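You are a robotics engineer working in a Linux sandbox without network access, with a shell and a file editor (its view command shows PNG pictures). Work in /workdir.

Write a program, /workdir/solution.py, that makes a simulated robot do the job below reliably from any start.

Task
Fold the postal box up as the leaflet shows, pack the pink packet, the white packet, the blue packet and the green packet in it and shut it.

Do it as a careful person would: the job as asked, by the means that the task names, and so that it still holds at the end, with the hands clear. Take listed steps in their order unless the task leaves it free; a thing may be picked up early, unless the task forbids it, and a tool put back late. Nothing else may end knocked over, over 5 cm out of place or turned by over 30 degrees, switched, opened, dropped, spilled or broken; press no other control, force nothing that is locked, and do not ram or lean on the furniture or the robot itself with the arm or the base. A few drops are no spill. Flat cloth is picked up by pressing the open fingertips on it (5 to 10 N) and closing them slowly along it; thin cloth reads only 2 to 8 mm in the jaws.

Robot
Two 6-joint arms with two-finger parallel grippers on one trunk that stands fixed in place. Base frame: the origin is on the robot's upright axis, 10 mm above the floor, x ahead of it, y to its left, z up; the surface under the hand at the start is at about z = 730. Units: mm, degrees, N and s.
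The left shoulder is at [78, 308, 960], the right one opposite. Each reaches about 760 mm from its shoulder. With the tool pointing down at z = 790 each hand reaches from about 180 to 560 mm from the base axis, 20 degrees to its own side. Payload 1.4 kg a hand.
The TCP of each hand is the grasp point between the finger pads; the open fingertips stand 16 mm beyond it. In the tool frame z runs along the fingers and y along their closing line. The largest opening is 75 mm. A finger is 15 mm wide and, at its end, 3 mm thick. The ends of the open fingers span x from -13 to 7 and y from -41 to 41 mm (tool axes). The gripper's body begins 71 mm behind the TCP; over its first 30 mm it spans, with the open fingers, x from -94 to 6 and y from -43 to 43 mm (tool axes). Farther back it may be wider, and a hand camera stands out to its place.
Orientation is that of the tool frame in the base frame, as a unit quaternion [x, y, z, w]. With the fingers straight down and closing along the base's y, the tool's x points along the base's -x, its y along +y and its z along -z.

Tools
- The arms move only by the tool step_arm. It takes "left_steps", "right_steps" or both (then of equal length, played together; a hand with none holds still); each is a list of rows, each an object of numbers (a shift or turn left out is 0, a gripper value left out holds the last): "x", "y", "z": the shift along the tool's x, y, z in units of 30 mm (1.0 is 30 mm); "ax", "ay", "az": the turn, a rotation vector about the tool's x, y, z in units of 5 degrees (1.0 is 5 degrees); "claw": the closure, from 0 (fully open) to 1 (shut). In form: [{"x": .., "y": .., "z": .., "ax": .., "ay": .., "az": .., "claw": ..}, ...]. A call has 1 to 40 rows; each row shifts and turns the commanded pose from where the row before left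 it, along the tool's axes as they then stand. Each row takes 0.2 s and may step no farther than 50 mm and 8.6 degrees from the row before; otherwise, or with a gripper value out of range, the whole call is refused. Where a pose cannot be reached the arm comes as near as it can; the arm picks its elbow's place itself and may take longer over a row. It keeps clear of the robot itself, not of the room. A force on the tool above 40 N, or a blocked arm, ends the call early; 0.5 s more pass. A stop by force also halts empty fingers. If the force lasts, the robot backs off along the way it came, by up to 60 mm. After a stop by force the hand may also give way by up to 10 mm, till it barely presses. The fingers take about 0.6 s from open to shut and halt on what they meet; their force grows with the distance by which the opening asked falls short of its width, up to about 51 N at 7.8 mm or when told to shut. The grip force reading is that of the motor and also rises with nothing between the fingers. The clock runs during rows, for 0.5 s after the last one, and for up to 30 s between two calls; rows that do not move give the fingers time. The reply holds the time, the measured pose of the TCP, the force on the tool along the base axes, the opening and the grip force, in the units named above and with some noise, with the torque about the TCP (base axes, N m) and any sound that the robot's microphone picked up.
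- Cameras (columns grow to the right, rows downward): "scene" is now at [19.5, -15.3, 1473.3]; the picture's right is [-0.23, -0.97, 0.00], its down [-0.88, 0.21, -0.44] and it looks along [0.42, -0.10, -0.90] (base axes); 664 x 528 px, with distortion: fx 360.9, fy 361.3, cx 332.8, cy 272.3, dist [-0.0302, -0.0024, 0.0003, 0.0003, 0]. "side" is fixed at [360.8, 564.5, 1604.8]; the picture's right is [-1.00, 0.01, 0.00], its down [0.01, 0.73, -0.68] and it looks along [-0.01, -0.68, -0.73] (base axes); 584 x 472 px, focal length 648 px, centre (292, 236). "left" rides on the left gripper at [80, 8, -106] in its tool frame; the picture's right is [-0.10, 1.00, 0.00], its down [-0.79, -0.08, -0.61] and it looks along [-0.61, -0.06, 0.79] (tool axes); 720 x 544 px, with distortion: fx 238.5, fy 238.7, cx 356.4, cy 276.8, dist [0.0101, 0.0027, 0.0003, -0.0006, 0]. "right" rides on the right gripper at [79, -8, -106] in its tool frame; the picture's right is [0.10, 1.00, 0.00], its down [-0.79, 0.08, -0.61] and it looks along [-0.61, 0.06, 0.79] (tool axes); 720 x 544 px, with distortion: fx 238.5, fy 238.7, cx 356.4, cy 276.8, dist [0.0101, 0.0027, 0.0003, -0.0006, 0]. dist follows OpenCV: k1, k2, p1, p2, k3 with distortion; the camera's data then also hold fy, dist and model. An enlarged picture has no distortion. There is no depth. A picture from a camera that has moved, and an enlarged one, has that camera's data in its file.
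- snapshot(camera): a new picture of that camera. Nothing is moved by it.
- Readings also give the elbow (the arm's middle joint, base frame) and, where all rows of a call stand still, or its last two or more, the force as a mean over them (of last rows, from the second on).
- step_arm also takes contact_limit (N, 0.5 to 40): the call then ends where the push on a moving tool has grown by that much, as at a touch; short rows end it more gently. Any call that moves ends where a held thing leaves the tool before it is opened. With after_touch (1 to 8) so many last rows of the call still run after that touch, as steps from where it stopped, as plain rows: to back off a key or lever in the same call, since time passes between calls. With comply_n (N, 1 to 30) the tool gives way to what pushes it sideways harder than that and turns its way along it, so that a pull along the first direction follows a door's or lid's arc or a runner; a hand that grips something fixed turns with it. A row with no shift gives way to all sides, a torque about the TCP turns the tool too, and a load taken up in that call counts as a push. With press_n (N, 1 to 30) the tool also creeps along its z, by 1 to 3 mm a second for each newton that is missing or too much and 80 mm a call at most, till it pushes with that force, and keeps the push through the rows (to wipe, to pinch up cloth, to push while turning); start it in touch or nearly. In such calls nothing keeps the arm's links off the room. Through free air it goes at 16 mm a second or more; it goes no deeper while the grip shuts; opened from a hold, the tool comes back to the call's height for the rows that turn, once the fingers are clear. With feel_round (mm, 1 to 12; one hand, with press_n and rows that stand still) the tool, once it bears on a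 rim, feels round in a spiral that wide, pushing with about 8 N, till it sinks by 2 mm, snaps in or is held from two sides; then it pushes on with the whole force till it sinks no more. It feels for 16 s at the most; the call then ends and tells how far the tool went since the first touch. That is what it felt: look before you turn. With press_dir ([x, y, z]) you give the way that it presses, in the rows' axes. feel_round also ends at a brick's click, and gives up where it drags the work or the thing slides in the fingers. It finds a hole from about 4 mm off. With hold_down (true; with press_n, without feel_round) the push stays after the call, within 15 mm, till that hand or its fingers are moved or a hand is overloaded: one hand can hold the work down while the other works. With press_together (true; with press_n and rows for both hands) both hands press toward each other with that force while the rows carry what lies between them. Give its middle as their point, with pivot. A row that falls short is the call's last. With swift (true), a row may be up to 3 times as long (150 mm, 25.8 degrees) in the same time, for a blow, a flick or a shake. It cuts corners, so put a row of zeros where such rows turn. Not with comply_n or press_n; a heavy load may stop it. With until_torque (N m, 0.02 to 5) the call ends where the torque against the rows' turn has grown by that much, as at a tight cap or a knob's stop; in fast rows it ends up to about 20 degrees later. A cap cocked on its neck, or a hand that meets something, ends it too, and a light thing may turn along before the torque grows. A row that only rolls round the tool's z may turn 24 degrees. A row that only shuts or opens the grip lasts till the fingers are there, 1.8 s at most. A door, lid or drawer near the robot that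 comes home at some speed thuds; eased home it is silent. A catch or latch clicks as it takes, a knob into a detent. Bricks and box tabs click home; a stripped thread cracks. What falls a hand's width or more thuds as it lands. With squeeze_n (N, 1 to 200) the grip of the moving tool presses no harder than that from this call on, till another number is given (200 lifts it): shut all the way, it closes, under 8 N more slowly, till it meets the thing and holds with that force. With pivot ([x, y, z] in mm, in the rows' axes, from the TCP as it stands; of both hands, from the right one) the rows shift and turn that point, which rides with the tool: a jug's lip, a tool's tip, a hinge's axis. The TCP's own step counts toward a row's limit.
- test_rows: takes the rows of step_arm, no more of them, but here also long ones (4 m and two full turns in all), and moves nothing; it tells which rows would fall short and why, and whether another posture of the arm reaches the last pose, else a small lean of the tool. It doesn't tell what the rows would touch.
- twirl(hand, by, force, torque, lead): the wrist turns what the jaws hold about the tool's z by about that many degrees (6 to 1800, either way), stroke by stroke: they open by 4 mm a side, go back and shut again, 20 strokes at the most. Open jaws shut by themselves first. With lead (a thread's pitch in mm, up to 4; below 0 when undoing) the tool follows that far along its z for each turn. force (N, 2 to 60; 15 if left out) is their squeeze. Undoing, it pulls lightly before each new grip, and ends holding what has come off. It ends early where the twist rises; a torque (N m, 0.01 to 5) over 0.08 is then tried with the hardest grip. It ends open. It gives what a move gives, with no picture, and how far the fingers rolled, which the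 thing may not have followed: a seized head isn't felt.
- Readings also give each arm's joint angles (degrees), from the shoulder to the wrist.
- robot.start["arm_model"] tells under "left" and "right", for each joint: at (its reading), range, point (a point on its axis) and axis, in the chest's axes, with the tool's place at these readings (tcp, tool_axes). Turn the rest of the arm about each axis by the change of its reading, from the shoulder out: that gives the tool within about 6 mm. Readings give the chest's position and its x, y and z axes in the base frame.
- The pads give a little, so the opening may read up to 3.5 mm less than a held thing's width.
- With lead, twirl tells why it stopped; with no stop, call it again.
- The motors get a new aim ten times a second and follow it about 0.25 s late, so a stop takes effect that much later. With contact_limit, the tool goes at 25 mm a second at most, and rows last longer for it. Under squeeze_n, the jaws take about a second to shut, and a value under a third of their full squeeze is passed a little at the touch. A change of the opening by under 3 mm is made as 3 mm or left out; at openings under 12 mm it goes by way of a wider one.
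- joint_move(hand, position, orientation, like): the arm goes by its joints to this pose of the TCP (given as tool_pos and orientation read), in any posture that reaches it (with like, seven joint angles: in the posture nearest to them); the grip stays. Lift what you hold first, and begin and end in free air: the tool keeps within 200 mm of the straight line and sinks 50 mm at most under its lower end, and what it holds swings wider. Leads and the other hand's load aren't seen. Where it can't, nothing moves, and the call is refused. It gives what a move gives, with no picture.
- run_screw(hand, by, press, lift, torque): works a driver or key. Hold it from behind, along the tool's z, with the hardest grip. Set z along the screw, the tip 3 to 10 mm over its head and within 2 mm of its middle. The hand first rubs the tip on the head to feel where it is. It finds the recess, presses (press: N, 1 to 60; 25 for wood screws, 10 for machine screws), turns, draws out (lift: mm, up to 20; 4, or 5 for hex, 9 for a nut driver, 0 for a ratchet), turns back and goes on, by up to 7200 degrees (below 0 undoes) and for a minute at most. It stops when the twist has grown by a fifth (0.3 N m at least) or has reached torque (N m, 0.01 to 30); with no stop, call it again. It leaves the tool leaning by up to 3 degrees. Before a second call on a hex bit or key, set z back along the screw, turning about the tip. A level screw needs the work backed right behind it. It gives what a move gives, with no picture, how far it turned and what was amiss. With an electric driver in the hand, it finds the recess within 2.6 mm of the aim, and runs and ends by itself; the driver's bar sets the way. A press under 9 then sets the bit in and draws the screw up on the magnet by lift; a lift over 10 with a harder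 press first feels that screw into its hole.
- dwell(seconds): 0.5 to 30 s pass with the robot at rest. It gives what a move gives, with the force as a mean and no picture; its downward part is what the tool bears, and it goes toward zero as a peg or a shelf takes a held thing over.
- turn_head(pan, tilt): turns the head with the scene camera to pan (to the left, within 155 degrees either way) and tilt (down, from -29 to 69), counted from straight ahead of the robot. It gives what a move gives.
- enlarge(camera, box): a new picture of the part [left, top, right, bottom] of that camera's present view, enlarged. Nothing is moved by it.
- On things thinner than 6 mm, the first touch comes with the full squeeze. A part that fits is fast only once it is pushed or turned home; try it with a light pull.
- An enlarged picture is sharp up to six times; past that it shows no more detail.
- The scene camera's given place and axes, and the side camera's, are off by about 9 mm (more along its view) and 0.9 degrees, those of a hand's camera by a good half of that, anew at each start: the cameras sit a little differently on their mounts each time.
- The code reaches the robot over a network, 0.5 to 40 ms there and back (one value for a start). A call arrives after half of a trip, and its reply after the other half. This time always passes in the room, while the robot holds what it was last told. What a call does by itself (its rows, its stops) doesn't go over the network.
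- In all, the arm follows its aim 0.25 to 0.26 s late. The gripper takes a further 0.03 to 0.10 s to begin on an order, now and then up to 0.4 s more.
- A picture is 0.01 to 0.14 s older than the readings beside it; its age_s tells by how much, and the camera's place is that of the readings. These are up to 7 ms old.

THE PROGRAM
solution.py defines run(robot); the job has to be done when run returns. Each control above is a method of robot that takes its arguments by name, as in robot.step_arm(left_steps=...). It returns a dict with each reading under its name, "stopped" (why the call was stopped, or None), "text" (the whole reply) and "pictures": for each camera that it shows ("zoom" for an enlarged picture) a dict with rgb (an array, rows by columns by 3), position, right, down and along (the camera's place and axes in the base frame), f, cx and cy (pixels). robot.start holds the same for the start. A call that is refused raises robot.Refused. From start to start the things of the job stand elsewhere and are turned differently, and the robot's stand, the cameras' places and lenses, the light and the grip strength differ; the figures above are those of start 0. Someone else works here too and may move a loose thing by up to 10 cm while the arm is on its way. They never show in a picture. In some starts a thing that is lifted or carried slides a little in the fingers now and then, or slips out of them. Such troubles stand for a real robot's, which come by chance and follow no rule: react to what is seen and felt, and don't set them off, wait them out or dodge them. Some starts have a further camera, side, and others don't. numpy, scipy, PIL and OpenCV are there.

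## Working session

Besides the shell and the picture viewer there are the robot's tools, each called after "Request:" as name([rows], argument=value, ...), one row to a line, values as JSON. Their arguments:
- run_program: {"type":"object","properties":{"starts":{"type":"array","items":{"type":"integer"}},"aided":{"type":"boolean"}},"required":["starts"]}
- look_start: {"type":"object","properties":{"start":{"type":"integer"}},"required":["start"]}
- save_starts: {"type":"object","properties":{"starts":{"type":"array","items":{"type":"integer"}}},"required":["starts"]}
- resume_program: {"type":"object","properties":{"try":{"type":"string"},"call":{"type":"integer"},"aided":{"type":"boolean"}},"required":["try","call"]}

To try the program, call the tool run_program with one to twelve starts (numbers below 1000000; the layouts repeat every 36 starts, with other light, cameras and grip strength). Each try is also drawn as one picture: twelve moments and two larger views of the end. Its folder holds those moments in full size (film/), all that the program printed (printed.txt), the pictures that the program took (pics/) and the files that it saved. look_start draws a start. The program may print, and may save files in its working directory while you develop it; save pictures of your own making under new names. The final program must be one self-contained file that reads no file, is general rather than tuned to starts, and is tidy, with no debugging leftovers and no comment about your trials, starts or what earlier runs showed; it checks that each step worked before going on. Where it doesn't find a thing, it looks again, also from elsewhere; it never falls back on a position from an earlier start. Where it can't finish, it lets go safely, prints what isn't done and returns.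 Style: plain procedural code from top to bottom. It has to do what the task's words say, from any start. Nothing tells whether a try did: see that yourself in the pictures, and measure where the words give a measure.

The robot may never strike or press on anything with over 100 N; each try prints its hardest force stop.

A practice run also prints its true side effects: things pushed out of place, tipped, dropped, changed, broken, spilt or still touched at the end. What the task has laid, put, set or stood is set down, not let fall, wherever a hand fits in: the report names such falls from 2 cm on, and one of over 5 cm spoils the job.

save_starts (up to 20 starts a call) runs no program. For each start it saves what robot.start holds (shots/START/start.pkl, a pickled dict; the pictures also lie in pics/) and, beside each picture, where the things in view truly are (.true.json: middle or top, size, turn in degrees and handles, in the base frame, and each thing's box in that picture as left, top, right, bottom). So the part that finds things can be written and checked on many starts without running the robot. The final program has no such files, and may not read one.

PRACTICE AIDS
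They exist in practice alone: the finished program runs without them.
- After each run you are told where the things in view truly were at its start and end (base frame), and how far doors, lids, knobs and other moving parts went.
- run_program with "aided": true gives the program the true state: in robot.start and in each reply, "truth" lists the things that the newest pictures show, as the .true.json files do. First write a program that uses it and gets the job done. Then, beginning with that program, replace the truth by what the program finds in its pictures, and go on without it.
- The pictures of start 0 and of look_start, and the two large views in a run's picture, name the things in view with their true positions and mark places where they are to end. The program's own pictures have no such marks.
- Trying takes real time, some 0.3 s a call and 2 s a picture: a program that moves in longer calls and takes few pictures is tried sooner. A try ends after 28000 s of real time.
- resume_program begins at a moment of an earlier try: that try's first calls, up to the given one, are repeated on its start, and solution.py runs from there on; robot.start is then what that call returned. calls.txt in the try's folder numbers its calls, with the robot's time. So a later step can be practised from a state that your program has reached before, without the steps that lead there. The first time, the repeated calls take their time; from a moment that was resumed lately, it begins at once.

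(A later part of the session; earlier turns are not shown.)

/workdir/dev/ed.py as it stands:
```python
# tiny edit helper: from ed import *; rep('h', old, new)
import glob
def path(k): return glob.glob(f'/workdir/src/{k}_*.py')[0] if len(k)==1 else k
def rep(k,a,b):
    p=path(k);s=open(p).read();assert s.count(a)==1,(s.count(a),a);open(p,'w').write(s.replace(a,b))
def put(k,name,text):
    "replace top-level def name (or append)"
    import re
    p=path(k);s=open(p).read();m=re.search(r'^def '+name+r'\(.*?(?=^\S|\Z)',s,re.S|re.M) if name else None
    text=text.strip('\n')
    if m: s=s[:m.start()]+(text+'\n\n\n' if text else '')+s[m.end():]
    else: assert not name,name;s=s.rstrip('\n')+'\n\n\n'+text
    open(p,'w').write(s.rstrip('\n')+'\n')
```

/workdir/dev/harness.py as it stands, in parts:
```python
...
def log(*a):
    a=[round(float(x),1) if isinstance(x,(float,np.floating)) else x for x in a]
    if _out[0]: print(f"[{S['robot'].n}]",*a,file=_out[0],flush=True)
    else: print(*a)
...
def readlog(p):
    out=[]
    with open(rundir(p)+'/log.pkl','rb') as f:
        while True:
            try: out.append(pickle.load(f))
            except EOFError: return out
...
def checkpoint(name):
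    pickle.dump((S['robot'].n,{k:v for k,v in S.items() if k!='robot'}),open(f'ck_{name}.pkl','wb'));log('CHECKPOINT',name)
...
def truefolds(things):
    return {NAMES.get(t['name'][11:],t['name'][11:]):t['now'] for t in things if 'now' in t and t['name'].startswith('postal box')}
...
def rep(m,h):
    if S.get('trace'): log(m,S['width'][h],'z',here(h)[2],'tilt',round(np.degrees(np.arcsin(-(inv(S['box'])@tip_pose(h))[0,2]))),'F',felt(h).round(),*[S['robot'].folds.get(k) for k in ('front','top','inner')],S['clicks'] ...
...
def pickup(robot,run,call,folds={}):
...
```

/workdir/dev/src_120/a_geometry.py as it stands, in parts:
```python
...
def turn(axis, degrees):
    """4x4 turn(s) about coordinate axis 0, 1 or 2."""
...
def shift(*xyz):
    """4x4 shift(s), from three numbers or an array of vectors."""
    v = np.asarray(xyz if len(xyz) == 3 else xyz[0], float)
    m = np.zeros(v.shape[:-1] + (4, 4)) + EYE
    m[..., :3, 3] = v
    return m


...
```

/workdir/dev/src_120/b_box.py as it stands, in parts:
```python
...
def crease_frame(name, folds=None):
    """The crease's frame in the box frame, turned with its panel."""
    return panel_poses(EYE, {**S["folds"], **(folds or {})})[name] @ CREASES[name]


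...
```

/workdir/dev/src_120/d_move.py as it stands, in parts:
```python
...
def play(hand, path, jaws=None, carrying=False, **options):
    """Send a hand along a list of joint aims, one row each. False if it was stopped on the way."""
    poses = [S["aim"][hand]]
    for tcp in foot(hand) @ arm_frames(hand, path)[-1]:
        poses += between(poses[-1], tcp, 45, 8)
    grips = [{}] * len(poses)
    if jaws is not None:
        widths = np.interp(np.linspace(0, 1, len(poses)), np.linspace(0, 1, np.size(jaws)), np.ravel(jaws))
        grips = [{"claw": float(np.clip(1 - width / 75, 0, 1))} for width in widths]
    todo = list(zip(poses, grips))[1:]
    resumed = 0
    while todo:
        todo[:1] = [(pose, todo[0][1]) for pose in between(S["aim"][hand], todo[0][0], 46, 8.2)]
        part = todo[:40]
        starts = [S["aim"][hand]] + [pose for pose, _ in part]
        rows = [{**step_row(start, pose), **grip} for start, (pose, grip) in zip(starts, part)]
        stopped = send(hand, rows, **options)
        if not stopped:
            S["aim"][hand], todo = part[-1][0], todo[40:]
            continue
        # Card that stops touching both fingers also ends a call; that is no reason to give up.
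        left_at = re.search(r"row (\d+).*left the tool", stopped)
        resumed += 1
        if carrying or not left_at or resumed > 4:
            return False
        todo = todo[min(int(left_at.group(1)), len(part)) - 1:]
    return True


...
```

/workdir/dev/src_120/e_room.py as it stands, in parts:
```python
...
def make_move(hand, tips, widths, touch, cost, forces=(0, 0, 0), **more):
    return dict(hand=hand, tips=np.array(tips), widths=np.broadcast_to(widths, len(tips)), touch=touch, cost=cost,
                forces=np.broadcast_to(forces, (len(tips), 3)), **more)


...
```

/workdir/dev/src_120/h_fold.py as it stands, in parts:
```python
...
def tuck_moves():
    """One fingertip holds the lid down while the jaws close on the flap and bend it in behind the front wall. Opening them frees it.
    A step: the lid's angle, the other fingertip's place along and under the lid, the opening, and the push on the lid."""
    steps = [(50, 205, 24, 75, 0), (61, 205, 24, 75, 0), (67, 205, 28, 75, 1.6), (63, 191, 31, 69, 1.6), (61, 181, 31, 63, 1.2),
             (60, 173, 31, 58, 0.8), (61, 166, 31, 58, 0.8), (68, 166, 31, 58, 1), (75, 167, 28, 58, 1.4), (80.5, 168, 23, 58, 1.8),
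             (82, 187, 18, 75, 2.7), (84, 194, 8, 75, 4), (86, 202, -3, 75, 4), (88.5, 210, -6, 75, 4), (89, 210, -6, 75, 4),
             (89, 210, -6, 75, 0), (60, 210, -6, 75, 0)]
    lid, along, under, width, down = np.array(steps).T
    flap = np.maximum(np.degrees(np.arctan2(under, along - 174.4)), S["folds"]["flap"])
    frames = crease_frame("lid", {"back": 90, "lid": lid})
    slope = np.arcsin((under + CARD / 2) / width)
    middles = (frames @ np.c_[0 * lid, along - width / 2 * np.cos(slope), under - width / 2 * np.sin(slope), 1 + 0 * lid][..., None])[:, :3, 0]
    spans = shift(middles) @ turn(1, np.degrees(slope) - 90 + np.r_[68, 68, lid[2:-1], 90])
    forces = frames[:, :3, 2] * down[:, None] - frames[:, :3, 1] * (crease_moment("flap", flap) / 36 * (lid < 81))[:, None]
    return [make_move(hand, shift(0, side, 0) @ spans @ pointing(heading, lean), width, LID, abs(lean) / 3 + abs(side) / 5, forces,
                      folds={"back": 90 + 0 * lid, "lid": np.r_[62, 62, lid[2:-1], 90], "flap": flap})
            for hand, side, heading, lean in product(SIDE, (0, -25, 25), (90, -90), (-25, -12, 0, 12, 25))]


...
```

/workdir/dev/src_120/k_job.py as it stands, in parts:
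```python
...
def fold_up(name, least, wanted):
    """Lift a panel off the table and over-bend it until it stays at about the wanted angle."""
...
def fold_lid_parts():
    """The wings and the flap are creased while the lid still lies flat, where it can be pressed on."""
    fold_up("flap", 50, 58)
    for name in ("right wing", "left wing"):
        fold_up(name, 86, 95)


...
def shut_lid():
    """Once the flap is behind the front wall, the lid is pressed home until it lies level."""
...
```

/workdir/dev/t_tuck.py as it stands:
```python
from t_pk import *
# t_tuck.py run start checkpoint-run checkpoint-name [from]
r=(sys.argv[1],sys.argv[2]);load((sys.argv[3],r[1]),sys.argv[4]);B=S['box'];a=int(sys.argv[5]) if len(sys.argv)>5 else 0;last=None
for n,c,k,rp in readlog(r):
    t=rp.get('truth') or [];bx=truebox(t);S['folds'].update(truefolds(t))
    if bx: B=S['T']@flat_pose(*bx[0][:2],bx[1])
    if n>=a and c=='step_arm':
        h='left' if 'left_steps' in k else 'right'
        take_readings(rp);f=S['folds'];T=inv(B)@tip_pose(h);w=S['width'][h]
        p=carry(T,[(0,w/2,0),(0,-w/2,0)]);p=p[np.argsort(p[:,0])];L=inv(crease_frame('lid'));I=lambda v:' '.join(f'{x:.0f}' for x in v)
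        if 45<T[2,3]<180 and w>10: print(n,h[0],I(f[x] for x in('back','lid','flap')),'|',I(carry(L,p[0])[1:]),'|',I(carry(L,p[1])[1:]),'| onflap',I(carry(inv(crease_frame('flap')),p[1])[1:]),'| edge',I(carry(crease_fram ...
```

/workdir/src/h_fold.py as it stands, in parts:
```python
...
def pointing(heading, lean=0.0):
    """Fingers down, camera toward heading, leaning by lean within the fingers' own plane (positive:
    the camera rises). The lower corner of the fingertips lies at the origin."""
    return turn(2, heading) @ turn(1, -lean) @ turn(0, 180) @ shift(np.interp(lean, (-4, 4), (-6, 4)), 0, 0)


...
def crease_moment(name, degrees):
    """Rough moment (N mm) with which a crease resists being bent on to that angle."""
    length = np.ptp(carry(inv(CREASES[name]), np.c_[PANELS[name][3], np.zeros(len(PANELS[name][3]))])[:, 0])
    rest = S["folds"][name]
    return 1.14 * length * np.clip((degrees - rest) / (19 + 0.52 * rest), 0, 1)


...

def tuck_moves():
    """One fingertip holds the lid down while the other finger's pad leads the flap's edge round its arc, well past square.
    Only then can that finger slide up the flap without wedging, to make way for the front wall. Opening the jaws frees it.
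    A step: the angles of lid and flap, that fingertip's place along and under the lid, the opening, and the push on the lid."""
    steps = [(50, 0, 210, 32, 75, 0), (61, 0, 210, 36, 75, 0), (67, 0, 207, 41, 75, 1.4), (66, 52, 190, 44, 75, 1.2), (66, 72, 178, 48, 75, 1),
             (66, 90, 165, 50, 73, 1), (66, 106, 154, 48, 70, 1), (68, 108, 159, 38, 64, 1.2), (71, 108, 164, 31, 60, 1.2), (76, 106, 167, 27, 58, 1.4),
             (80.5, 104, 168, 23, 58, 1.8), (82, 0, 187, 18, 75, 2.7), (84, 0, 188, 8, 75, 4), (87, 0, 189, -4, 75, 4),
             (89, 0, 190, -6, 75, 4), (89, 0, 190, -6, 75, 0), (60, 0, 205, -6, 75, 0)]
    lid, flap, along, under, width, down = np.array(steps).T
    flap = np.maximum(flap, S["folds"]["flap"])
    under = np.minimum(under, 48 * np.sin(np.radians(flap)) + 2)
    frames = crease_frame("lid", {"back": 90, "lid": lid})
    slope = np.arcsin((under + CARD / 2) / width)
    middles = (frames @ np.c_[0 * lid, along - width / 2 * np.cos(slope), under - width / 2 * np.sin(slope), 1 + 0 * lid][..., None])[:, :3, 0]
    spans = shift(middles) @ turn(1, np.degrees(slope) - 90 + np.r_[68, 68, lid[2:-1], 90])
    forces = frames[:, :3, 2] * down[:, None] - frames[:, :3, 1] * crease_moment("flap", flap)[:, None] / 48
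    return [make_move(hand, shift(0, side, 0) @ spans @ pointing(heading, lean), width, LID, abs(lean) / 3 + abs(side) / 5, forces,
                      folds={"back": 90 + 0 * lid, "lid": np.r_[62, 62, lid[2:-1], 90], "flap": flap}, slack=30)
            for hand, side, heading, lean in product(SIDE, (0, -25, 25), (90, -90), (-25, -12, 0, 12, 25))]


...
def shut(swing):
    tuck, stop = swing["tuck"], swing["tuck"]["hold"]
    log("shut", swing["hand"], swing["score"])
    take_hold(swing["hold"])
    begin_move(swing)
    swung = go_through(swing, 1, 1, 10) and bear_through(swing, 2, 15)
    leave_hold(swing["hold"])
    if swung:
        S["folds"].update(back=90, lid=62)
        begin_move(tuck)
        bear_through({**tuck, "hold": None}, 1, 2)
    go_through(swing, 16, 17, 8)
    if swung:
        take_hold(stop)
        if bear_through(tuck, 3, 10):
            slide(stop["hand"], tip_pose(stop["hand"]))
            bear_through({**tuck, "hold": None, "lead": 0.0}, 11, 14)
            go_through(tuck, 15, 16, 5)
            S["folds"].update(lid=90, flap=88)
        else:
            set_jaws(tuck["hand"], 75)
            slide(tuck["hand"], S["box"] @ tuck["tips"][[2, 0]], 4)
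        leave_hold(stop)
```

```bash
cd /workdir/dev && cat > e_.py <<'EOF'
from ed import *
put('h','tuck_moves','''def tuck_moves():
    """One fingertip holds the lid down while the other finger's pad leads the flap's edge round its arc, well past square.
    Only then can that finger slide up the flap without wedging, to make way for the front wall. Opening the jaws frees it.
    A step: the angles of lid and flap, that fingertip's place beyond and below the edge, the opening, and the push on the lid."""
    steps = [(50, 0, 13, 0, 75, 0), (61, 0, 13, 4, 75, 0), (67, 0, 10, 8.5, 75, 1.4), (66, 52, -8, 8.5, 75, 1.2), (66, 72, -8.5, 9.5, 75, 1),
             (66, 90, -9, 10, 71, 1), (66, 106, -8, 9, 66.5, 1), (68, 110, -2, 0, 63, 1.2), (72, 110, 3, -7, 63, 1.2), (77, 108, 4, -11, 63, 1.4),
             (81, 106, 4.5, -15.5, 63, 1.8), (83, 90, 8, -22, 75, 2.7), (85, 90, 10, -32, 75, 4), (87, 90, 12, -44, 75, 4),
             (89, 90, 13, -46, 75, 4), (89, 90, 13, -46, 75, 0), (60, 90, 30, -46, 75, 0)]
    lid, flap, beyond, below, width, down = np.array(steps).T
    flap = np.maximum(flap, S["folds"]["flap"])
    along, under = 174.4 + 40 * np.cos(np.radians(flap)) + beyond, 40 * np.sin(np.radians(flap)) + below
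    frames = crease_frame("lid", {"back": 90, "lid": lid})
    slope = np.arcsin((under + CARD / 2) / width)
    middles = (frames @ np.c_[0 * lid, along - width / 2 * np.cos(slope), under - width / 2 * np.sin(slope), 1 + 0 * lid][..., None])[:, :3, 0]
    spans = shift(middles) @ turn(1, np.degrees(slope) - 90 + np.r_[68, 68, lid[2:-1], 90])
    forces = frames[:, :3, 2] * down[:, None] - frames[:, :3, 1] * (crease_moment("flap", flap) / 48 * (lid < 82))[:, None]
    return [make_move(hand, shift(0, side, 0) @ spans @ pointing(heading, lean), width, LID, abs(lean) / 3 + abs(side) / 5, forces,
                      folds={"back": 90 + 0 * lid, "lid": np.r_[62, 62, lid[2:-1], 90], "flap": flap}, slack=30)
            for hand, side, heading, lean in product(SIDE, (0, -25, 25), (90, -90), (-25, -12, 0, 12, 25))]
''')
rep('h','''S["box"] @ tuck["tips"][[2, 0]], 4)''','''S["box"] @ shift([(40, 0, 35), (45, 0, 100)]) @ tuck["tips"][5], 4)''')
rep('d','''        if carrying or not left_at or resumed > 4:
            return False
        todo = todo[min(int(left_at.group(1)), len(part)) - 1:]''','''        if carrying or not left_at:
            return False
        todo = todo[np.clip(int(left_at[1]), 1, len(part)) - (resumed < 3):]''')
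EOF
python3 e_.py; cat > ../solution.py <<'EOF'
exec(open('/workdir/dev/harness.py').read())
def run(robot):
    s,call=(367,1247) if abs(robot.start['time_s']-2603)<40 else (364,1098)
    pickup(robot,(115,s),call,{**dict.fromkeys(CREASES,90.),**LOCKED,'back':28,'lid':0,'flap':55});checkpoint('pick')
    k=max(int(p.split('/')[-1][:3]) for p in glob.glob('/workdir/runs/[0-9]*'))
    mode=eval(open('/workdir/dev/modes').read()).get(k)
    if mode=='spoil':
        good=tuck_moves
        def bad():
            ms=good()
            for m in ms:
                m['tips'][3:12]=shift(40,0,0)@m['tips'][3:12];m['forces']=m['forces']*(0,0,1)
            return ms
        globals()['tuck_moves']=bad;S['tries']=1
        try: shut_lid()
        except GiveUp as e: log('GIVEUP',e)
        globals()['tuck_moves']=good
    S['tries']=2;S['trace']=1
    try: shut_lid()
    except GiveUp as e: log('GIVEUP',e)
    checkpoint('end')
EOF
echo "{132:'spoil',133:'spoil'}" > modes
cat > tk <<'EOF'
#!/bin/bash
for r in "$@"; do echo "== $r"; grep -v "^\[[0-9]*\] [0-9]* back [0-9/na]* lid [-0-9/]*  |" /workdir/runs/${r}_*/o.txt | grep -v "settle\|CHECKP" | grep -v "\] \(1[2-4]\|[12]\) back" | tail -n +3; done
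EOF
chmod +x tk
```

```text
(no output)
```

Request:
resume_program(try="115_start367", call=1247, aided=true)

```text
start 367: the program ran to its end; ended at 2849 s after 145 calls; force stops 0; side effects: none; picture: runs/132_start367/film.png
truly, at the start (base frame, mm): postal box middle [323.0, -207.0, 732.0], turned 140.0 degrees; packet middle [535.0, 127.0, 743.0], turned -148.0 degrees; postal box inside top [322.0, -209.0, 733.0], turned 140.0 degrees; packet middle [624.0, -134.0, 740.0], turned -82.0 degrees; packet middle [468.0, 40.0, 741.0], turned 106.0 degrees; packet middle [547.0, -32.0, 744.0], turned 170.0 degrees; postal box right front ear middle [300.0, -33.0, 732.0], turned to -0.0 degrees (shut 90.0, open 0.0); postal box left side middle [423.0, -292.0, 732.0], turned to 0.0 degrees (shut 90.0, open 0.0); postal box back wall middle [249.0, -296.0, 732.0], turned to -0.0 degrees (shut 90.0, open 0.0); postal box right side middle [224.0, -123.0, 732.0], turned to 0.0 degrees (shut 90.0, open 0.0); postal box left back ear middle [348.0, -380.0, 732.0], turned to 0.0 degrees (shut 90.0, open 0.0); postal box front wall middle [398.0, -119.0, 732.0], turned to -0.0 degrees (shut 90.0, open 0.0); postal box inner wall middle [433.0, -78.0, 732.0], turned to 0.0 degrees (shut 90.0, open 0.0); postal box wall top middle [416.0, -98.0, 732.0], turned to -0.0 degrees (shut 90.0, open 0.0); postal box left front ear middle [499.0, -202.0, 732.0], turned to -0.0 degrees (shut 90.0, open 0.0); postal box right back ear middle [149.0, -211.0, 732.0], turned to 0.0 degrees (shut 90.0, open 0.0)
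truly, at the end (base frame, mm): postal box middle [500.0, -35.0, 732.0], turned 157.0 degrees; packet middle [470.0, 2.0, 746.0], turned 158.0 degrees; postal box inside top [500.0, -36.0, 733.0], turned 157.0 degrees; packet middle [439.0, -64.0, 743.0], turned -23.0 degrees; packet middle [549.0, -34.0, 744.0], turned -22.0 degrees; packet middle [528.0, -97.0, 747.0], turned 159.0 degrees; postal box leaflet middle [556.0, -479.0, 863.0], turned -134.0 degrees
truly, parts that move: postal box right front ear turns from 90 (shut) to 0 (open) degrees: -0 at the start, -0 to -0 on the way, -0 at the end; postal box left side turns from 90 (shut) to 0 (open) degrees: 0 at the start, 0 to 89.6 on the way, 89.6 at the end; postal box back wall turns from 90 (shut) to 0 (open) degrees: -0 at the start, -0 to 90.5 on the way, 88.1 at the end; postal box right side turns from 90 (shut) to 0 (open) degrees: 0 at the start, 0 to 90 on the way, 89.8 at the end; postal box left back ear turns from 90 (shut) to 0 (open) degrees: 0 at the start, 0 to 90.8 on the way, 90.8 at the end; postal box front wall turns from 90 (shut) to 0 (open) degrees: -0 at the start, -0 to 89.5 on the way, 89.5 at the end; postal box inner wall turns from 90 (shut) to 0 (open) degrees: 0 at the start, 0 to 99.5 on the way, 99.4 at the end; postal box wall top turns from 90 (shut) to 0 (open) degrees: -0 at the start, -0 to 79.7 on the way, 79.7 at the end
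```

Request:
resume_program(try="115_start364", call=1098, aided=true)

```text
start 364: the program ran to its end; ended at 2586 s after 144 calls; force stops 0; side effects: none; picture: runs/133_start364/film.png
truly, at the start (base frame, mm): postal box middle [329.0, -224.0, 738.0], turned 128.0 degrees; packet middle [633.0, 78.0, 750.0], turned -13.0 degrees; postal box inside top [327.0, -225.0, 740.0], turned 128.0 degrees; packet middle [530.0, -27.0, 746.0], turned -97.0 degrees; packet middle [600.0, -155.0, 747.0], turned 167.0 degrees; packet middle [720.0, -71.0, 751.0], turned 6.0 degrees; postal box right front ear middle [342.0, -49.0, 738.0], turned to -0.0 degrees (shut 90.0, open 0.0); postal box right side middle [249.0, -121.0, 738.0], turned to 0.0 degrees (shut 90.0, open 0.0); postal box back wall middle [237.0, -295.0, 738.0], turned to -0.0 degrees (shut 90.0, open 0.0); postal box left side middle [409.0, -327.0, 738.0], turned to 0.0 degrees (shut 90.0, open 0.0); postal box front wall middle [420.0, -153.0, 738.0], turned to -0.0 degrees (shut 90.0, open 0.0); postal box left back ear middle [317.0, -398.0, 738.0], turned to 0.0 degrees (shut 90.0, open 0.0); postal box wall top middle [442.0, -137.0, 738.0], turned to -0.0 degrees (shut 90.0, open 0.0); postal box right back ear middle [158.0, -191.0, 738.0], turned to 0.0 degrees (shut 90.0, open 0.0); postal box left front ear middle [501.0, -255.0, 738.0], turned to -0.0 degrees (shut 90.0, open 0.0); postal box inner wall middle [463.0, -120.0, 738.0], turned to 0.0 degrees (shut 90.0, open 0.0)
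truly, at the end (base frame, mm): postal box middle [517.0, -52.0, 738.0], turned 155.0 degrees; packet middle [489.0, -12.0, 753.0], turned -26.0 degrees; postal box inside top [516.0, -54.0, 740.0], turned 155.0 degrees; packet middle [565.0, -47.0, 749.0], turned 155.0 degrees; packet middle [458.0, -78.0, 750.0], turned 149.0 degrees; packet middle [542.0, -117.0, 754.0], turned -25.0 degrees; postal box leaflet middle [604.0, -489.0, 869.0], turned -148.0 degrees
truly, parts that move: postal box right front ear turns from 90 (shut) to 0 (open) degrees: -0 at the start, -0 to -0 on the way, -0 at the end; postal box right side turns from 90 (shut) to 0 (open) degrees: 0 at the start, 0 to 89.8 on the way, 89.7 at the end; postal box back wall turns from 90 (shut) to 0 (open) degrees: -0 at the start, -0 to 90.5 on the way, 87.5 at the end; postal box left side turns from 90 (shut) to 0 (open) degrees: 0 at the start, 0 to 89.6 on the way, 89.6 at the end; postal box front wall turns from 90 (shut) to 0 (open) degrees: -0 at the start, -0 to 89.5 on the way, 89.5 at the end; postal box left back ear turns from 90 (shut) to 0 (open) degrees: 0 at the start, 0 to 91.2 on the way, 90.2 at the end; postal box wall top turns from 90 (shut) to 0 (open) degrees: -0 at the start, -0 to 80.4 on the way, 80.4 at the end; postal box right back ear turns from 90 (shut) to 0 (open) degrees: 0 at the start, 0 to 90 on the way, 89.4 at the end
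```

Request:
resume_program(try="115_start367", call=1247, aided=true)

```text
start 367: the program ran to its end; ended at 2744 s after 81 calls; force stops 0; side effects: none; picture: runs/134_start367/film.png
truly, at the start (base frame, mm): postal box middle [323.0, -207.0, 732.0], turned 140.0 degrees; packet middle [535.0, 127.0, 743.0], turned -148.0 degrees; postal box inside top [322.0, -209.0, 733.0], turned 140.0 degrees; packet middle [624.0, -134.0, 740.0], turned -82.0 degrees; packet middle [468.0, 40.0, 741.0], turned 106.0 degrees; packet middle [547.0, -32.0, 744.0], turned 170.0 degrees; postal box right front ear middle [300.0, -33.0, 732.0], turned to -0.0 degrees (shut 90.0, open 0.0); postal box left side middle [423.0, -292.0, 732.0], turned to 0.0 degrees (shut 90.0, open 0.0); postal box back wall middle [249.0, -296.0, 732.0], turned to -0.0 degrees (shut 90.0, open 0.0); postal box right side middle [224.0, -123.0, 732.0], turned to 0.0 degrees (shut 90.0, open 0.0); postal box left back ear middle [348.0, -380.0, 732.0], turned to 0.0 degrees (shut 90.0, open 0.0); postal box front wall middle [398.0, -119.0, 732.0], turned to -0.0 degrees (shut 90.0, open 0.0); postal box inner wall middle [433.0, -78.0, 732.0], turned to 0.0 degrees (shut 90.0, open 0.0); postal box wall top middle [416.0, -98.0, 732.0], turned to -0.0 degrees (shut 90.0, open 0.0); postal box left front ear middle [499.0, -202.0, 732.0], turned to -0.0 degrees (shut 90.0, open 0.0); postal box right back ear middle [149.0, -211.0, 732.0], turned to 0.0 degrees (shut 90.0, open 0.0)
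truly, at the end (base frame, mm): postal box middle [498.0, -40.0, 732.0], turned 158.0 degrees; packet middle [467.0, -4.0, 746.0], turned 159.0 degrees; postal box inside top [498.0, -41.0, 733.0], turned 158.0 degrees; packet middle [437.0, -69.0, 743.0], turned -22.0 degrees; packet middle [547.0, -38.0, 744.0], turned -21.0 degrees; packet middle [527.0, -101.0, 747.0], turned 159.0 degrees; postal box leaflet middle [556.0, -479.0, 863.0], turned -134.0 degrees
truly, parts that move: postal box right front ear turns from 90 (shut) to 0 (open) degrees: -0 at the start, -0 to -0 on the way, -0 at the end; postal box left side turns from 90 (shut) to 0 (open) degrees: 0 at the start, 0 to 89.6 on the way, 89.6 at the end; postal box back wall turns from 90 (shut) to 0 (open) degrees: -0 at the start, -0 to 90.5 on the way, 87.9 at the end; postal box right side turns from 90 (shut) to 0 (open) degrees: 0 at the start, 0 to 90 on the way, 89.9 at the end; postal box left back ear turns from 90 (shut) to 0 (open) degrees: 0 at the start, 0 to 92.3 on the way, 90.6 at the end; postal box front wall turns from 90 (shut) to 0 (open) degrees: -0 at the start, -0 to 89.5 on the way, 89.5 at the end; postal box inner wall turns from 90 (shut) to 0 (open) degrees: 0 at the start, 0 to 99.5 on the way, 99.4 at the end; postal box wall top turns from 90 (shut) to 0 (open) degrees: -0 at the start, -0 to 79.6 on the way, 79.6 at the end
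```

Request:
resume_program(try="115_start364", call=1098, aided=true)

```text
start 364: the program ran to its end; ended at 2569 s after 139 calls; force stops 0; side effects: none; picture: runs/135_start364/film.png
truly, at the start (base frame, mm): postal box middle [329.0, -224.0, 738.0], turned 128.0 degrees; packet middle [633.0, 78.0, 750.0], turned -13.0 degrees; postal box inside top [327.0, -225.0, 740.0], turned 128.0 degrees; packet middle [530.0, -27.0, 746.0], turned -97.0 degrees; packet middle [600.0, -155.0, 747.0], turned 167.0 degrees; packet middle [720.0, -71.0, 751.0], turned 6.0 degrees; postal box right front ear middle [342.0, -49.0, 738.0], turned to -0.0 degrees (shut 90.0, open 0.0); postal box right side middle [249.0, -121.0, 738.0], turned to 0.0 degrees (shut 90.0, open 0.0); postal box back wall middle [237.0, -295.0, 738.0], turned to -0.0 degrees (shut 90.0, open 0.0); postal box left side middle [409.0, -327.0, 738.0], turned to 0.0 degrees (shut 90.0, open 0.0); postal box front wall middle [420.0, -153.0, 738.0], turned to -0.0 degrees (shut 90.0, open 0.0); postal box left back ear middle [317.0, -398.0, 738.0], turned to 0.0 degrees (shut 90.0, open 0.0); postal box wall top middle [442.0, -137.0, 738.0], turned to -0.0 degrees (shut 90.0, open 0.0); postal box right back ear middle [158.0, -191.0, 738.0], turned to 0.0 degrees (shut 90.0, open 0.0); postal box left front ear middle [501.0, -255.0, 738.0], turned to -0.0 degrees (shut 90.0, open 0.0); postal box inner wall middle [463.0, -120.0, 738.0], turned to 0.0 degrees (shut 90.0, open 0.0)
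truly, at the end (base frame, mm): postal box middle [523.0, -38.0, 738.0], turned 151.0 degrees; packet middle [497.0, 5.0, 753.0], turned -30.0 degrees; postal box inside top [522.0, -40.0, 740.0], turned 151.0 degrees; packet middle [572.0, -36.0, 749.0], turned 151.0 degrees; packet middle [462.0, -59.0, 750.0], turned 145.0 degrees; packet middle [544.0, -104.0, 754.0], turned -29.0 degrees; postal box leaflet middle [604.0, -489.0, 869.0], turned -148.0 degrees
truly, parts that move: postal box right front ear turns from 90 (shut) to 0 (open) degrees: -0 at the start, -0 to -0 on the way, -0 at the end; postal box right side turns from 90 (shut) to 0 (open) degrees: 0 at the start, 0 to 89.8 on the way, 89.7 at the end; postal box back wall turns from 90 (shut) to 0 (open) degrees: -0 at the start, -0 to 90.5 on the way, 87.2 at the end; postal box left side turns from 90 (shut) to 0 (open) degrees: 0 at the start, 0 to 89.5 on the way, 89.5 at the end; postal box front wall turns from 90 (shut) to 0 (open) degrees: -0 at the start, -0 to 89.5 on the way, 89.5 at the end; postal box left back ear turns from 90 (shut) to 0 (open) degrees: 0 at the start, 0 to 93.7 on the way, 89.4 at the end; postal box wall top turns from 90 (shut) to 0 (open) degrees: -0 at the start, -0 to 80.3 on the way, 80.3 at the end; postal box right back ear turns from 90 (shut) to 0 (open) degrees: 0 at the start, 0 to 90 on the way, 89.4 at the end
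```

```bash
cd /workdir/dev && ./tk 132 133 134 135
```

```text
== 132
[1256] shut right 42.0
[1322] look [493. -46.  68.] err [0.6 1.2 0.2] 0.81 1.00 back 51/49 lid 50/51 flap 44/46 LW 90/86
[1322] GIVEUP the lid does not stay shut
[1322] shut right 42.1
[1361] 3 back 90/85 lid 66/74 flap 52/46  | err 3 2 -2 | F -2 -1 -4 w 75 1 | box 2 -1 -0 0
[1363] 4 back 90/85 lid 66/74 flap 72/64  | err 3 2 -1 | F -4 -1 -3 w 75 1 | box 2 -1 -0 0
[1365] 5 back 90/85 lid 66/73 flap 90/95  | err -5 2 -2 | F -4 -1 -4 w 69 2 | box 2 -1 -0 0
[1366] 6 back 90/85 lid 66/71 flap 106/109  | err -6 1 1 | F -4 -1 -5 w 65 2 | box 1 -3 -1 0
[1367] 7 back 90/84 lid 68/71 flap 110/118  | err -10 0 3 | F -2 -1 -5 w 62 2 | box 2 -2 -1 0
[1368] 8 back 90/85 lid 72/74 flap 110/119  | err -9 -0 5 | F -1 -2 -6 w 62 2 | box 1 -3 -1 0
[1369] 9 back 90/86 lid 77/81 flap 108/118  | err -6 0 1 | F -1 -1 -4 w 62 4 | box 1 -3 -1 0
[1370] 10 back 90/86 lid 81/82 flap 106/117  | err -4 -1 4 | F 0 -2 -6 w 63 6 | box 1 -3 -1 0
[1371] 10 back 90/86 lid 81/83 flap 106/117  | err -4 -0 2 | F 0 -2 -8 w 63 8 | box 1 -3 -1 0
[1373] 11 back 90/87 lid 83/87 flap 90/90  | err -5 0 -1 | F 1 0 -4 w 75 0 | box 1 -3 -1 0
[1383] look [495. -40.  67.] err [1.  1.5 0.7] 0.91 1.00 back 88/88 lid 91/93 flap 75/86 RW 78/88 LBE 86/91
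[1388] press [48.2 22.8 46.9]
[1392] look [495. -40.  67.] err [0.9 1.4 0.7] 0.91 1.00 lid 92/94 flap 75/86 RW 112/88 LBE 84/91 LW 88/88
== 133
[1107] shut right 41.2
[1164] look [507. -55.  65.] err [0.8 1.2 0.4] 0.83 1.00 back 50/50 lid 51/51 flap 44/47
[1164] GIVEUP the lid does not stay shut
[1164] shut right 37.1
[1204] 3 back 90/85 lid 66/75 flap 52/47  | err 3 4 -4 | F -2 -1 -3 w 74 1 | box 1 -0 -0 0
[1206] 4 back 90/85 lid 66/73 flap 72/74  | err -2 4 -1 | F -3 -1 -2 w 74 0 | box 1 -0 -0 0
[1208] 5 back 90/85 lid 66/72 flap 90/95  | err -7 4 -2 | F -3 -1 -3 w 70 3 | box 1 -1 -0 0
[1209] STOPPED stopped in row 2 (left hand): the held thing left the tool; the commanded pose is now the measured one
[1210] 6 back 90/84 lid 66/71 flap 106/102  | err -4 2 4 | F -3 -3 -5 w 65 3 | box 1 -2 -0 0
[1212] STOPPED stopped in row 3 (left hand): the held thing left the tool; the commanded pose is now the measured one
[1213] 7 back 90/85 lid 68/74 flap 110/114  | err -6 0 1 | F -2 -2 -5 w 62 2 | box -1 -3 -0 0
[1215] 8 back 90/86 lid 72/78 flap 110/112  | err -2 -1 -1 | F -2 -2 -4 w 62 3 | box 3 -5 -0 0
[1217] 9 back 90/86 lid 77/82 flap 108/110  | err -2 -2 1 | F -2 -1 -4 w 62 3 | box 3 -5 -0 0
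[1218] 10 back 90/87 lid 81/85 flap 106/109  | err -2 -1 1 | F -1 -1 -4 w 62 3 | box 3 -5 -0 0
[1219] 10 back 90/87 lid 81/85 flap 106/109  | err -1 -1 1 | F -1 -0 -2 w 62 3 | box 3 -5 -0 0
[1221] 11 back 90/87 lid 83/87 flap 90/90  | err -6 -1 -1 | F 1 0 -4 w 75 0 | box 3 -5 -0 0
[1233] look [511. -50.  65.] err [-0.2  1.   0.5] 0.93 1.00 back 90/88 lid 90/94 flap 55/86 RW 78/88 LBE 86/90
[1238] press [53.9  1.9 48.9]
[1242] look [511. -50.  65.] err [-0.3  1.   0.5] 0.93 1.00 lid 90/95 flap 55/85 RW 78/88 LBE 86/90 LW 88/88
== 134
[1256] shut right 42.0
[1296] 3 back 90/90 lid 66/68 flap 54/55  | err 4 0 -2 | F -0 -1 -3 w 75 0 | box -1 -2 -0 0
[1298] 4 back 90/90 lid 66/70 flap 72/67  | err 5 0 -3 | F -3 0 -1 w 75 0 | box -1 -2 -0 0
[1300] 5 back 90/86 lid 66/71 flap 90/93  | err -5 1 -0 | F -3 0 -2 w 70 1 | box -1 -2 -0 0
[1301] 6 back 90/86 lid 66/70 flap 106/109  | err -8 1 2 | F -4 -1 -4 w 65 1 | box -1 -2 -0 0
[1302] 7 back 90/84 lid 68/69 flap 110/115  | err -11 0 6 | F -2 -1 -7 w 63 3 | box 0 -2 -0 0
[1304] 8 back 90/87 lid 72/72 flap 110/116  | err -7 0 5 | F -1 -2 -7 w 62 2 | box 0 -2 -0 0
[1305] 9 back 90/90 lid 77/78 flap 108/114  | err -3 0 -1 | F -1 -1 -5 w 63 4 | box 0 -2 -0 0
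[1306] 10 back 90/90 lid 81/80 flap 106/114  | err -2 0 2 | F -1 -1 -5 w 63 4 | box 0 -2 -0 0
[1307] 10 back 90/90 lid 81/81 flap 106/113  | err -2 -0 1 | F -0 -1 -4 w 64 6 | box 0 -2 -0 0
[1309] 11 back 90/87 lid 83/86 flap 90/91  | err -4 -0 0 | F 1 -1 -5 w 75 0 | box 3 -3 -0 0
[1319] look [493. -45.  68.] err [1.1 1.2 0.3] 0.91 1.00 back 88/88 lid 92/94 flap 56/86 RW 78/89 LBE 86/91
[1324] press [45.6 22.7 49.2]
[1328] look [493. -45.  68.] err [1.  1.4 0.2] 0.91 1.00 lid 92/94 flap 56/86 RW 79/89 LBE 86/91 LW 92/88
== 135
[1107] shut right 41.2
[1144] 3 back 90/90 lid 66/69 flap 58/56  | err 5 0 -3 | F -1 -1 -3 w 75 0 | box -1 -1 -0 0
[1145] 4 back 90/90 lid 66/69 flap 72/66  | err 3 1 -0 | F -2 -0 -1 w 75 0 | box -1 -1 -0 0
[1147] 5 back 90/88 lid 66/68 flap 90/86  | err -5 2 2 | F -3 -1 -3 w 71 0 | box -1 -1 -0 0
[1149] STOPPED stopped in row 3 (left hand): the held thing left the tool; the commanded pose is now the measured one
[1150] 6 back 90/84 lid 66/68 flap 106/103  | err -13 2 6 | F -4 -2 -8 w 66 4 | box -1 -1 -0 0
[1152] STOPPED stopped in row 3 (left hand): the held thing left the tool; the commanded pose is now the measured one
[1153] 7 back 90/83 lid 68/64 flap 110/110  | err -19 -3 15 | F -1 -3 -12 w 63 8 | box -0 -5 -1 0
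[1155] 8 back 90/90 lid 72/65 flap 110/130  | err -11 -5 6 | F 0 -2 -9 w 64 6 | box 5 -8 -2 0
[1157] 9 back 90/90 lid 77/69 flap 108/130  | err -8 -6 7 | F 1 -1 -9 w 64 8 | box 5 -8 -2 0
[1159] 10 back 90/90 lid 81/70 flap 106/129  | err -8 -6 13 | F 2 -2 -13 w 64 11 | box 5 -8 -2 0
[1161] 10 back 90/90 lid 81/70 flap 106/129  | err -8 -6 12 | F 2 -3 -15 w 64 12 | box 5 -8 -2 0
[1163] 11 back 90/90 lid 83/76 flap 90/114  | err -7 -4 8 | F 1 -1 -6 w 75 2 | box 9 -6 -2 0
[1175] look [516. -43.  61.] err [-0.4  1.   0.4] 0.80 1.00 back 48/47 lid 41/41 flap 76/76 LBE 74/86 LW 104/88
[1175] shut right 38.6
[1215] 3 back 90/90 lid 66/72 flap 76/76  | err 5 2 -6 | F -0 0 -1 w 75 0 | box -0 -0 -0 0
[1216] 4 back 90/89 lid 66/66 flap 76/76  | err -1 -1 6 | F -0 -0 -0 w 75 0 | box 0 -1 -0 0
[1217] 5 back 90/89 lid 66/68 flap 90/84  | err 2 -1 3 | F -2 -1 -4 w 70 2 | box 0 -1 -0 0
[1219] 6 back 90/85 lid 66/72 flap 106/99  | err -1 -1 3 | F -4 -2 -8 w 65 2 | box 0 -1 -0 0
[1221] 7 back 90/85 lid 68/74 flap 110/119  | err -6 -1 -1 | F -1 0 -3 w 62 1 | box 3 -1 -0 0
[1222] 8 back 90/86 lid 72/78 flap 110/118  | err -6 -1 -1 | F -1 -0 -4 w 62 2 | box 3 -1 -0 0
[1223] 9 back 90/86 lid 77/80 flap 108/118  | err -6 -1 3 | F -1 0 -4 w 62 2 | box 3 -1 -0 0
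[1224] 10 back 90/87 lid 81/81 flap 106/116  | err -4 -1 5 | F 0 -1 -6 w 63 6 | box 3 -1 -0 0
[1225] 10 back 90/87 lid 81/82 flap 106/116  | err -3 -1 3 | F 1 -0 -6 w 63 6 | box 3 -1 -0 0
[1227] 11 back 90/87 lid 83/88 flap 90/91  | err -5 1 -2 | F 1 1 -2 w 75 0 | box 3 -0 -0 0
[1237] look [517. -35.  61.] err [0.2 1.3 0.4] 0.91 1.00 back 89/87 lid 92/91 flap 50/88 RBE 84/89 RW 80/88 LBE 82/89 LW 104/88
[1237] GIVEUP the lid does not stay shut
```

```bash
cd /workdir/dev && python3 t_tuck.py 135 364 118 pick 1137 | head -20; python3 t_tuck.py 134 367 117 pick 1295 | head -14;python3 t_tuck.py 133 364 118 pick 1204 | head -14;python3 t_tuck.py 119 364 118 pick 1137 | head -14
```

```text
1137 l 90 66 56 | 148 -4 | 209 40 | onflap 53 -7 | edge 101 96 w75 B 506 -61 65
1138 l 90 68 56 | 147 -5 | 210 37 | onflap 51 -10 | edge 103 89 w75
1144 l 90 69 56 | 132 -6 | 196 33 | onflap 40 -1 | edge 103 87 w75
1145 l 90 69 66 | 126 -7 | 186 38 | onflap 40 4 | edge 98 84 w75
1147 l 88 68 86 | 118 -6 | 166 47 | onflap 47 10 | edge 83 85 w71
1149 l 85 67 103 | 112 -5 | 150 48 | onflap 52 11 | edge 67 92 w65
1150 l 84 68 103 | 111 -5 | 149 48 | onflap 52 12 | edge 67 91 w66
1152 l 83 65 111 | 111 -6 | 145 46 | onflap 52 10 | edge 57 101 w62 B 509 -59 65
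1153 l 83 64 110 | 109 -3 | 145 48 | onflap 54 9 | edge 56 106 w63
1155 l 90 65 130 | 96 -4 | 147 35 | onflap 43 -3 | edge 55 83 w64 B 515 -57 63
1157 l 90 69 130 | 99 -2 | 151 36 | onflap 41 -6 | edge 57 72 w64
1159 l 90 70 129 | 100 -2 | 152 36 | onflap 41 -7 | edge 58 70 w64
1161 l 90 70 129 | 100 -1 | 152 36 | onflap 41 -7 | edge 58 69 w64
1163 l 90 76 114 | 96 -5 | 165 24 | onflap 26 -2 | edge 70 50 w75 B 515 -53 63
1164 l 86 79 115 | 95 -4 | 165 23 | onflap 24 -3 | edge 66 53 w75
1165 l 85 74 115 | 95 -2 | 166 24 | onflap 25 -3 | edge 63 70 w75
1166 l 85 75 115 | 98 0 | 169 26 | onflap 25 -7 | edge 64 69 w75
1167 l 85 75 115 | 98 1 | 169 26 | onflap 26 -7 | edge 64 69 w75
1168 l 82 61 84 | 119 -13 | 180 29 | onflap 30 -4 | edge 67 124 w75
1205 l 90 64 76 | 208 71 | 242 88 | onflap 102 -46 | edge 90 95 w75 B 515 -46 61
1296 l 90 68 55 | 133 -7 | 197 32 | onflap 40 -2 | edge 103 89 w75 B 492 -50 68
1298 l 90 70 67 | 127 -7 | 187 37 | onflap 40 1 | edge 98 79 w75
1300 l 86 71 93 | 117 -6 | 166 44 | onflap 45 4 | edge 78 79 w70
1301 l 86 70 109 | 111 -6 | 154 43 | onflap 47 4 | edge 66 81 w65
1302 l 84 69 115 | 109 -5 | 153 40 | onflap 45 1 | edge 60 86 w63
1304 l 87 72 116 | 109 -5 | 160 30 | onflap 32 -2 | edge 64 71 w62
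1305 l 90 78 114 | 108 -6 | 164 21 | onflap 23 -1 | edge 69 45 w63
1306 l 90 80 114 | 109 -5 | 166 20 | onflap 21 -2 | edge 69 40 w63
1307 l 90 81 113 | 109 -6 | 167 18 | onflap 19 -2 | edge 70 36 w64
1309 l 87 86 91 | 107 -5 | 179 15 | onflap 15 -6 | edge 82 31 w75
1310 l 87 90 89 | 106 -6 | 181 1 | onflap 1 -8 | edge 81 17 w75
1311 l 89 92 88 | 109 -7 | 183 -16 | onflap -15 -11 | edge 81 4 w75
1312 l 89 93 87 | 112 -8 | 186 -17 | onflap -17 -14 | edge 81 3 w75
1313 l 89 93 87 | 110 -8 | 184 -17 | onflap -16 -13 | edge 81 3 w75
1204 l 85 75 47 | 134 -7 | 199 29 | onflap 39 1 | edge 102 90 w74 B 508 -54 65
1206 l 85 73 74 | 123 -7 | 181 40 | onflap 41 3 | edge 89 82 w74
1208 l 85 72 95 | 115 -5 | 162 46 | onflap 47 7 | edge 76 79 w70
1209 l 85 71 102 | 116 -6 | 159 44 | onflap 46 5 | edge 70 81 w65
1210 l 84 71 102 | 115 -6 | 157 44 | onflap 46 6 | edge 69 82 w65
1212 l 85 73 111 | 115 -6 | 161 34 | onflap 36 -2 | edge 65 75 w62
1213 l 85 74 114 | 112 -6 | 160 33 | onflap 35 -1 | edge 63 72 w62
1215 l 86 78 112 | 109 -6 | 163 24 | onflap 25 0 | edge 67 59 w62 B 513 -54 65
1217 l 86 82 110 | 110 -6 | 165 21 | onflap 23 0 | edge 69 47 w62
1218 l 87 85 109 | 109 -6 | 167 17 | onflap 18 0 | edge 69 35 w62
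1219 l 87 85 109 | 110 -7 | 167 17 | onflap 18 0 | edge 69 35 w62
1221 l 87 87 90 | 105 -6 | 177 14 | onflap 14 -4 | edge 82 28 w75
1222 l 87 91 88 | 104 -6 | 179 -0 | onflap -0 -6 | edge 81 15 w75 B 512 -51 65
1223 l 88 93 87 | 106 -6 | 180 -14 | onflap -13 -8 | edge 81 6 w75
1142 l 90 62 56 | 208 47 | 234 116 | onflap 130 14 | edge 98 109 w75 B 507 -61 65
1143 l 90 62 56 | 134 -40 | 202 -9 | onflap 9 -29 | edge 98 109 w75
1144 l 90 62 56 | 136 -9 | 205 22 | onflap 36 -14 | edge 98 109 w75
1145 l 90 69 56 | 136 -6 | 206 21 | onflap 36 -16 | edge 103 87 w75
1146 l 90 67 56 | 138 -6 | 207 22 | onflap 37 -16 | edge 102 92 w75
1153 l 90 66 61 | 129 -7 | 191 23 | onflap 29 -5 | edge 97 97 w69
1155 l 89 65 82 | 123 -8 | 178 21 | onflap 22 -3 | edge 85 91 w63
1157 l 88 67 101 | 118 -10 | 169 20 | onflap 20 -0 | edge 73 84 w58
1159 l 86 68 110 | 114 -12 | 164 19 | onflap 21 2 | edge 65 85 w58
1160 l 86 77 116 | 111 -12 | 162 17 | onflap 20 2 | edge 64 62 w58
1161 l 86 81 115 | 112 -10 | 163 18 | onflap 21 1 | edge 66 49 w58
1162 l 86 83 111 | 113 -7 | 165 20 | onflap 21 0 | edge 68 42 w58
1163 l 86 83 109 | 114 -7 | 166 19 | onflap 20 0 | edge 69 41 w58 B 513 -60 65
1165 l 87 85 91 | 113 -6 | 185 11 | onflap 11 -13 | edge 82 36 w75 B 530 -39 62
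```

```bash
cd /workdir/dev && cat > q_.py <<'EOF'
from t_pk import *
for r in ((135,364),(131,367),(134,367),(133,364),(122,367)):
    L=[(n,round(rp['time_s']),[truefolds(rp.get('truth') or []).get(k) for k in('back','lid','flap')]) for n,c,k,rp in readlog(r) if 'time_s' in rp][-24:]
    last=None;print(r,end=' ')
    for n,t,v in L:
        if v!=last and v[1]: print(n,t,*v,end=' | ');last=v
    print(L[-1][1])
EOF
python3 q_.py; grep -h "look.* flap" ../runs/11[0-4]_start*/o.txt | grep -v "lid\|back" | sed 's/.*flap/flap/' | cut -d' ' -f1-2 | sort | uniq -c | sort -k3 | awk '{printf "%s×%s ", $3,$1}' | fold -w 220
```

```text
(135, 364) 1213 2533 89.6 70.7 75.8 | 1214 2534 89.7 70.4 75.8 | 1215 2536 89.7 71.9 75.8 | 1216 2537 89.2 65.6 75.9 | 1217 2538 88.6 67.7 84.5 | 1218 2539 88.2 67.9 84.7 | 1219 2540 84.6 71.5 98.6 | 1220 2541 84.6 71.0 107.8 | 1221 2542 85.2 74.4 118.7 | 1222 2543 85.7 77.5 117.7 | 1223 2544 86.5 79.5 117.5 | 1224 2546 87.1 81.4 116.3 | 1225 2547 87.3 81.7 116.1 | 1226 2548 87.4 81.5 116.1 | 1227 2549 86.9 87.7 91.3 | 1228 2550 87.2 89.8 89.1 | 1229 2551 90.4 91.0 89.3 | 1230 2552 90.4 91.8 88.6 | 1231 2553 90.4 91.8 88.5 | 1232 2558 87.2 91.1 88.2 | 2569
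(131, 367) 1309 2682 90.5 74.4 124.6 | 1311 2684 90.5 74.7 124.5 | 1313 2686 89.0 85.3 92.8 | 1314 2688 89.5 88.2 91.4 | 1315 2689 90.1 89.8 90.4 | 1316 2690 90.2 90.8 89.5 | 1317 2691 90.2 90.9 89.4 | 1318 2695 89.8 90.9 89.3 | 1329 2739 89.8 91.7 88.6 | 1330 2740 89.8 92.4 87.8 | 2751
(134, 367) 1303 2674 84.5 69.1 114.8 | 1304 2675 86.8 72.5 116.2 | 1305 2676 90.1 78.5 114.5 | 1306 2677 90.3 80.0 113.6 | 1307 2678 90.3 81.3 113.1 | 1308 2680 90.3 81.3 112.9 | 1309 2681 86.8 86.2 90.7 | 1310 2682 87.2 90.3 88.8 | 1311 2683 89.4 92.4 87.7 | 1312 2684 89.3 92.9 87.3 | 1313 2685 89.0 93.2 86.8 | 1314 2689 88.1 94.1 85.8 | 1324 2734 88.0 94.2 85.7 | 1325 2735 87.9 94.3 85.6 | 2744
(133, 364) 1217 2525 86.2 81.5 110.3 | 1218 2526 86.7 85.2 109.3 | 1219 2527 86.7 85.1 109.0 | 1221 2529 86.8 87.0 90.4 | 1222 2530 87.2 90.9 88.3 | 1223 2532 88.0 93.0 86.8 | 1224 2533 88.7 93.5 86.4 | 1225 2534 88.6 93.6 86.4 | 1226 2538 87.9 94.3 85.5 | 1238 2578 87.8 94.4 85.4 | 1239 2579 87.7 94.5 85.3 | 1240 2581 87.5 94.6 85.1 | 2586
(122, 367) 1369 2797 86.0 78.9 125.8 | 1370 2798 86.2 79.2 125.4 | 1372 2800 86.9 88.3 90.4 | 1373 2801 87.3 92.0 87.6 | 1374 2802 87.9 92.5 87.3 | 1375 2804 88.7 93.5 86.5 | 1378 2810 88.6 93.5 86.4 | 1389 2853 88.6 93.6 86.4 | 1391 2855 88.3 93.9 86.0 | 2862
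0/0×4 0/4×1 1/1×1 12/12×1 12/13×1 14/13×1 15/15×3 16/16×2 16/17×2 17/16×1 17/18×2 18/14×1 18/17×2 18/18×2 19/15×1 19/17×2 2/2×1 23/17×1 24/22×1 24/25×1 25/25×1 29/30×1 31/28×1 32/28×1 32/29×1 32/30×1 32/31×1 32/32×1 33/3
0×1 33/31×1 33/32×1 33/33×2 34/32×3 35/32×3 35/36×1 36/32×2 39/36×1 40/38×1 42/40×1 44/41×1 45/43×1 48/46×1 50/47×1 50/49×1 52/50×1 53/51×1 53/52×1 54/52×1 55/54×1 56/52×1 56/54×2 56/55×2 56/56×1 56/57×1 57/54×1 57/55×1 
57/56×2 58/57×2 59/57×1 59/58×3 60/59×1 9/9×1 
```

```bash
cd /workdir/dev && cat > e_.py <<'EOF'
from ed import *
s=open(path('h')).read()
a=s.index('    """One fingertip holds the lid down while the other');b=s.index('    flap = np.maximum(flap, S["folds"]["flap"])')
s=s[:a]+'''    """One fingertip holds the lid down while the jaws close on the flap and bend it in behind the front wall. Opening them frees it.
    A lid that has been shut before would sink away from the other fingertip, so that finger's pad then leads the flap's edge.
    A step: the angles of lid and flap, that fingertip's place beyond and below the edge, the opening, and the push on the lid."""
    by_tip = [(50, 0, 10, -10, 75, 0), (61, 0, 10, -10, 75, 0), (67, 0, 9, -4, 75, 1.6), (63, 60, -3.5, -2, 69, 1.6),
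              (61, 78, -2, -6, 63, 1.2), (60, 92, 0, -7, 58, 0.8), (61, 105, 2, -7, 58, 0.8), (66, 106, 2.5, -7.5, 58, 1)]
    by_pad = [(50, 0, 13, 0, 75, 0), (61, 0, 13, 4, 75, 0), (67, 0, 10, 7.5, 75, 1.4), (66, 52, -7, 7.5, 75, 1.2),
              (66, 72, -6.5, 7, 73, 1), (66, 90, -6.5, 6.5, 67, 1), (66, 108, -5, 5.5, 61.5, 1), (68, 110, 0, -1, 58, 1.2)]
    ending = [(72, 106, 3, -9, 58, 1.2), (77, 106, 4, -12, 58, 1.4), (81, 106, 5, -15.5, 58, 1.8), (82, 90, 13, -22, 75, 2.7),
              (84, 90, 17, -32, 75, 4), (87, 90, 21, -44, 75, 4), (89, 90, 24, -46, 75, 4), (89, 90, 24, -46, 75, 0), (60, 90, 32, -46, 75, 0)]
    lid, flap, beyond, below, width, down = np.array((by_pad if S["folds"]["lid"] > 25 and S["folds"]["flap"] < 66 else by_tip) + ending).T
'''+s[b:]
s=s.replace('crease_moment("flap", flap) / 48','crease_moment("flap", flap) / 42')
open(path('h'),'w').write(s)
rep('k','fold_up("flap", 50, 58)','fold_up("flap", 55, 63)')
EOF
python3 e_.py; echo "{136:'spoil',137:'spoil'}" > modes
```

```text
(no output)
```

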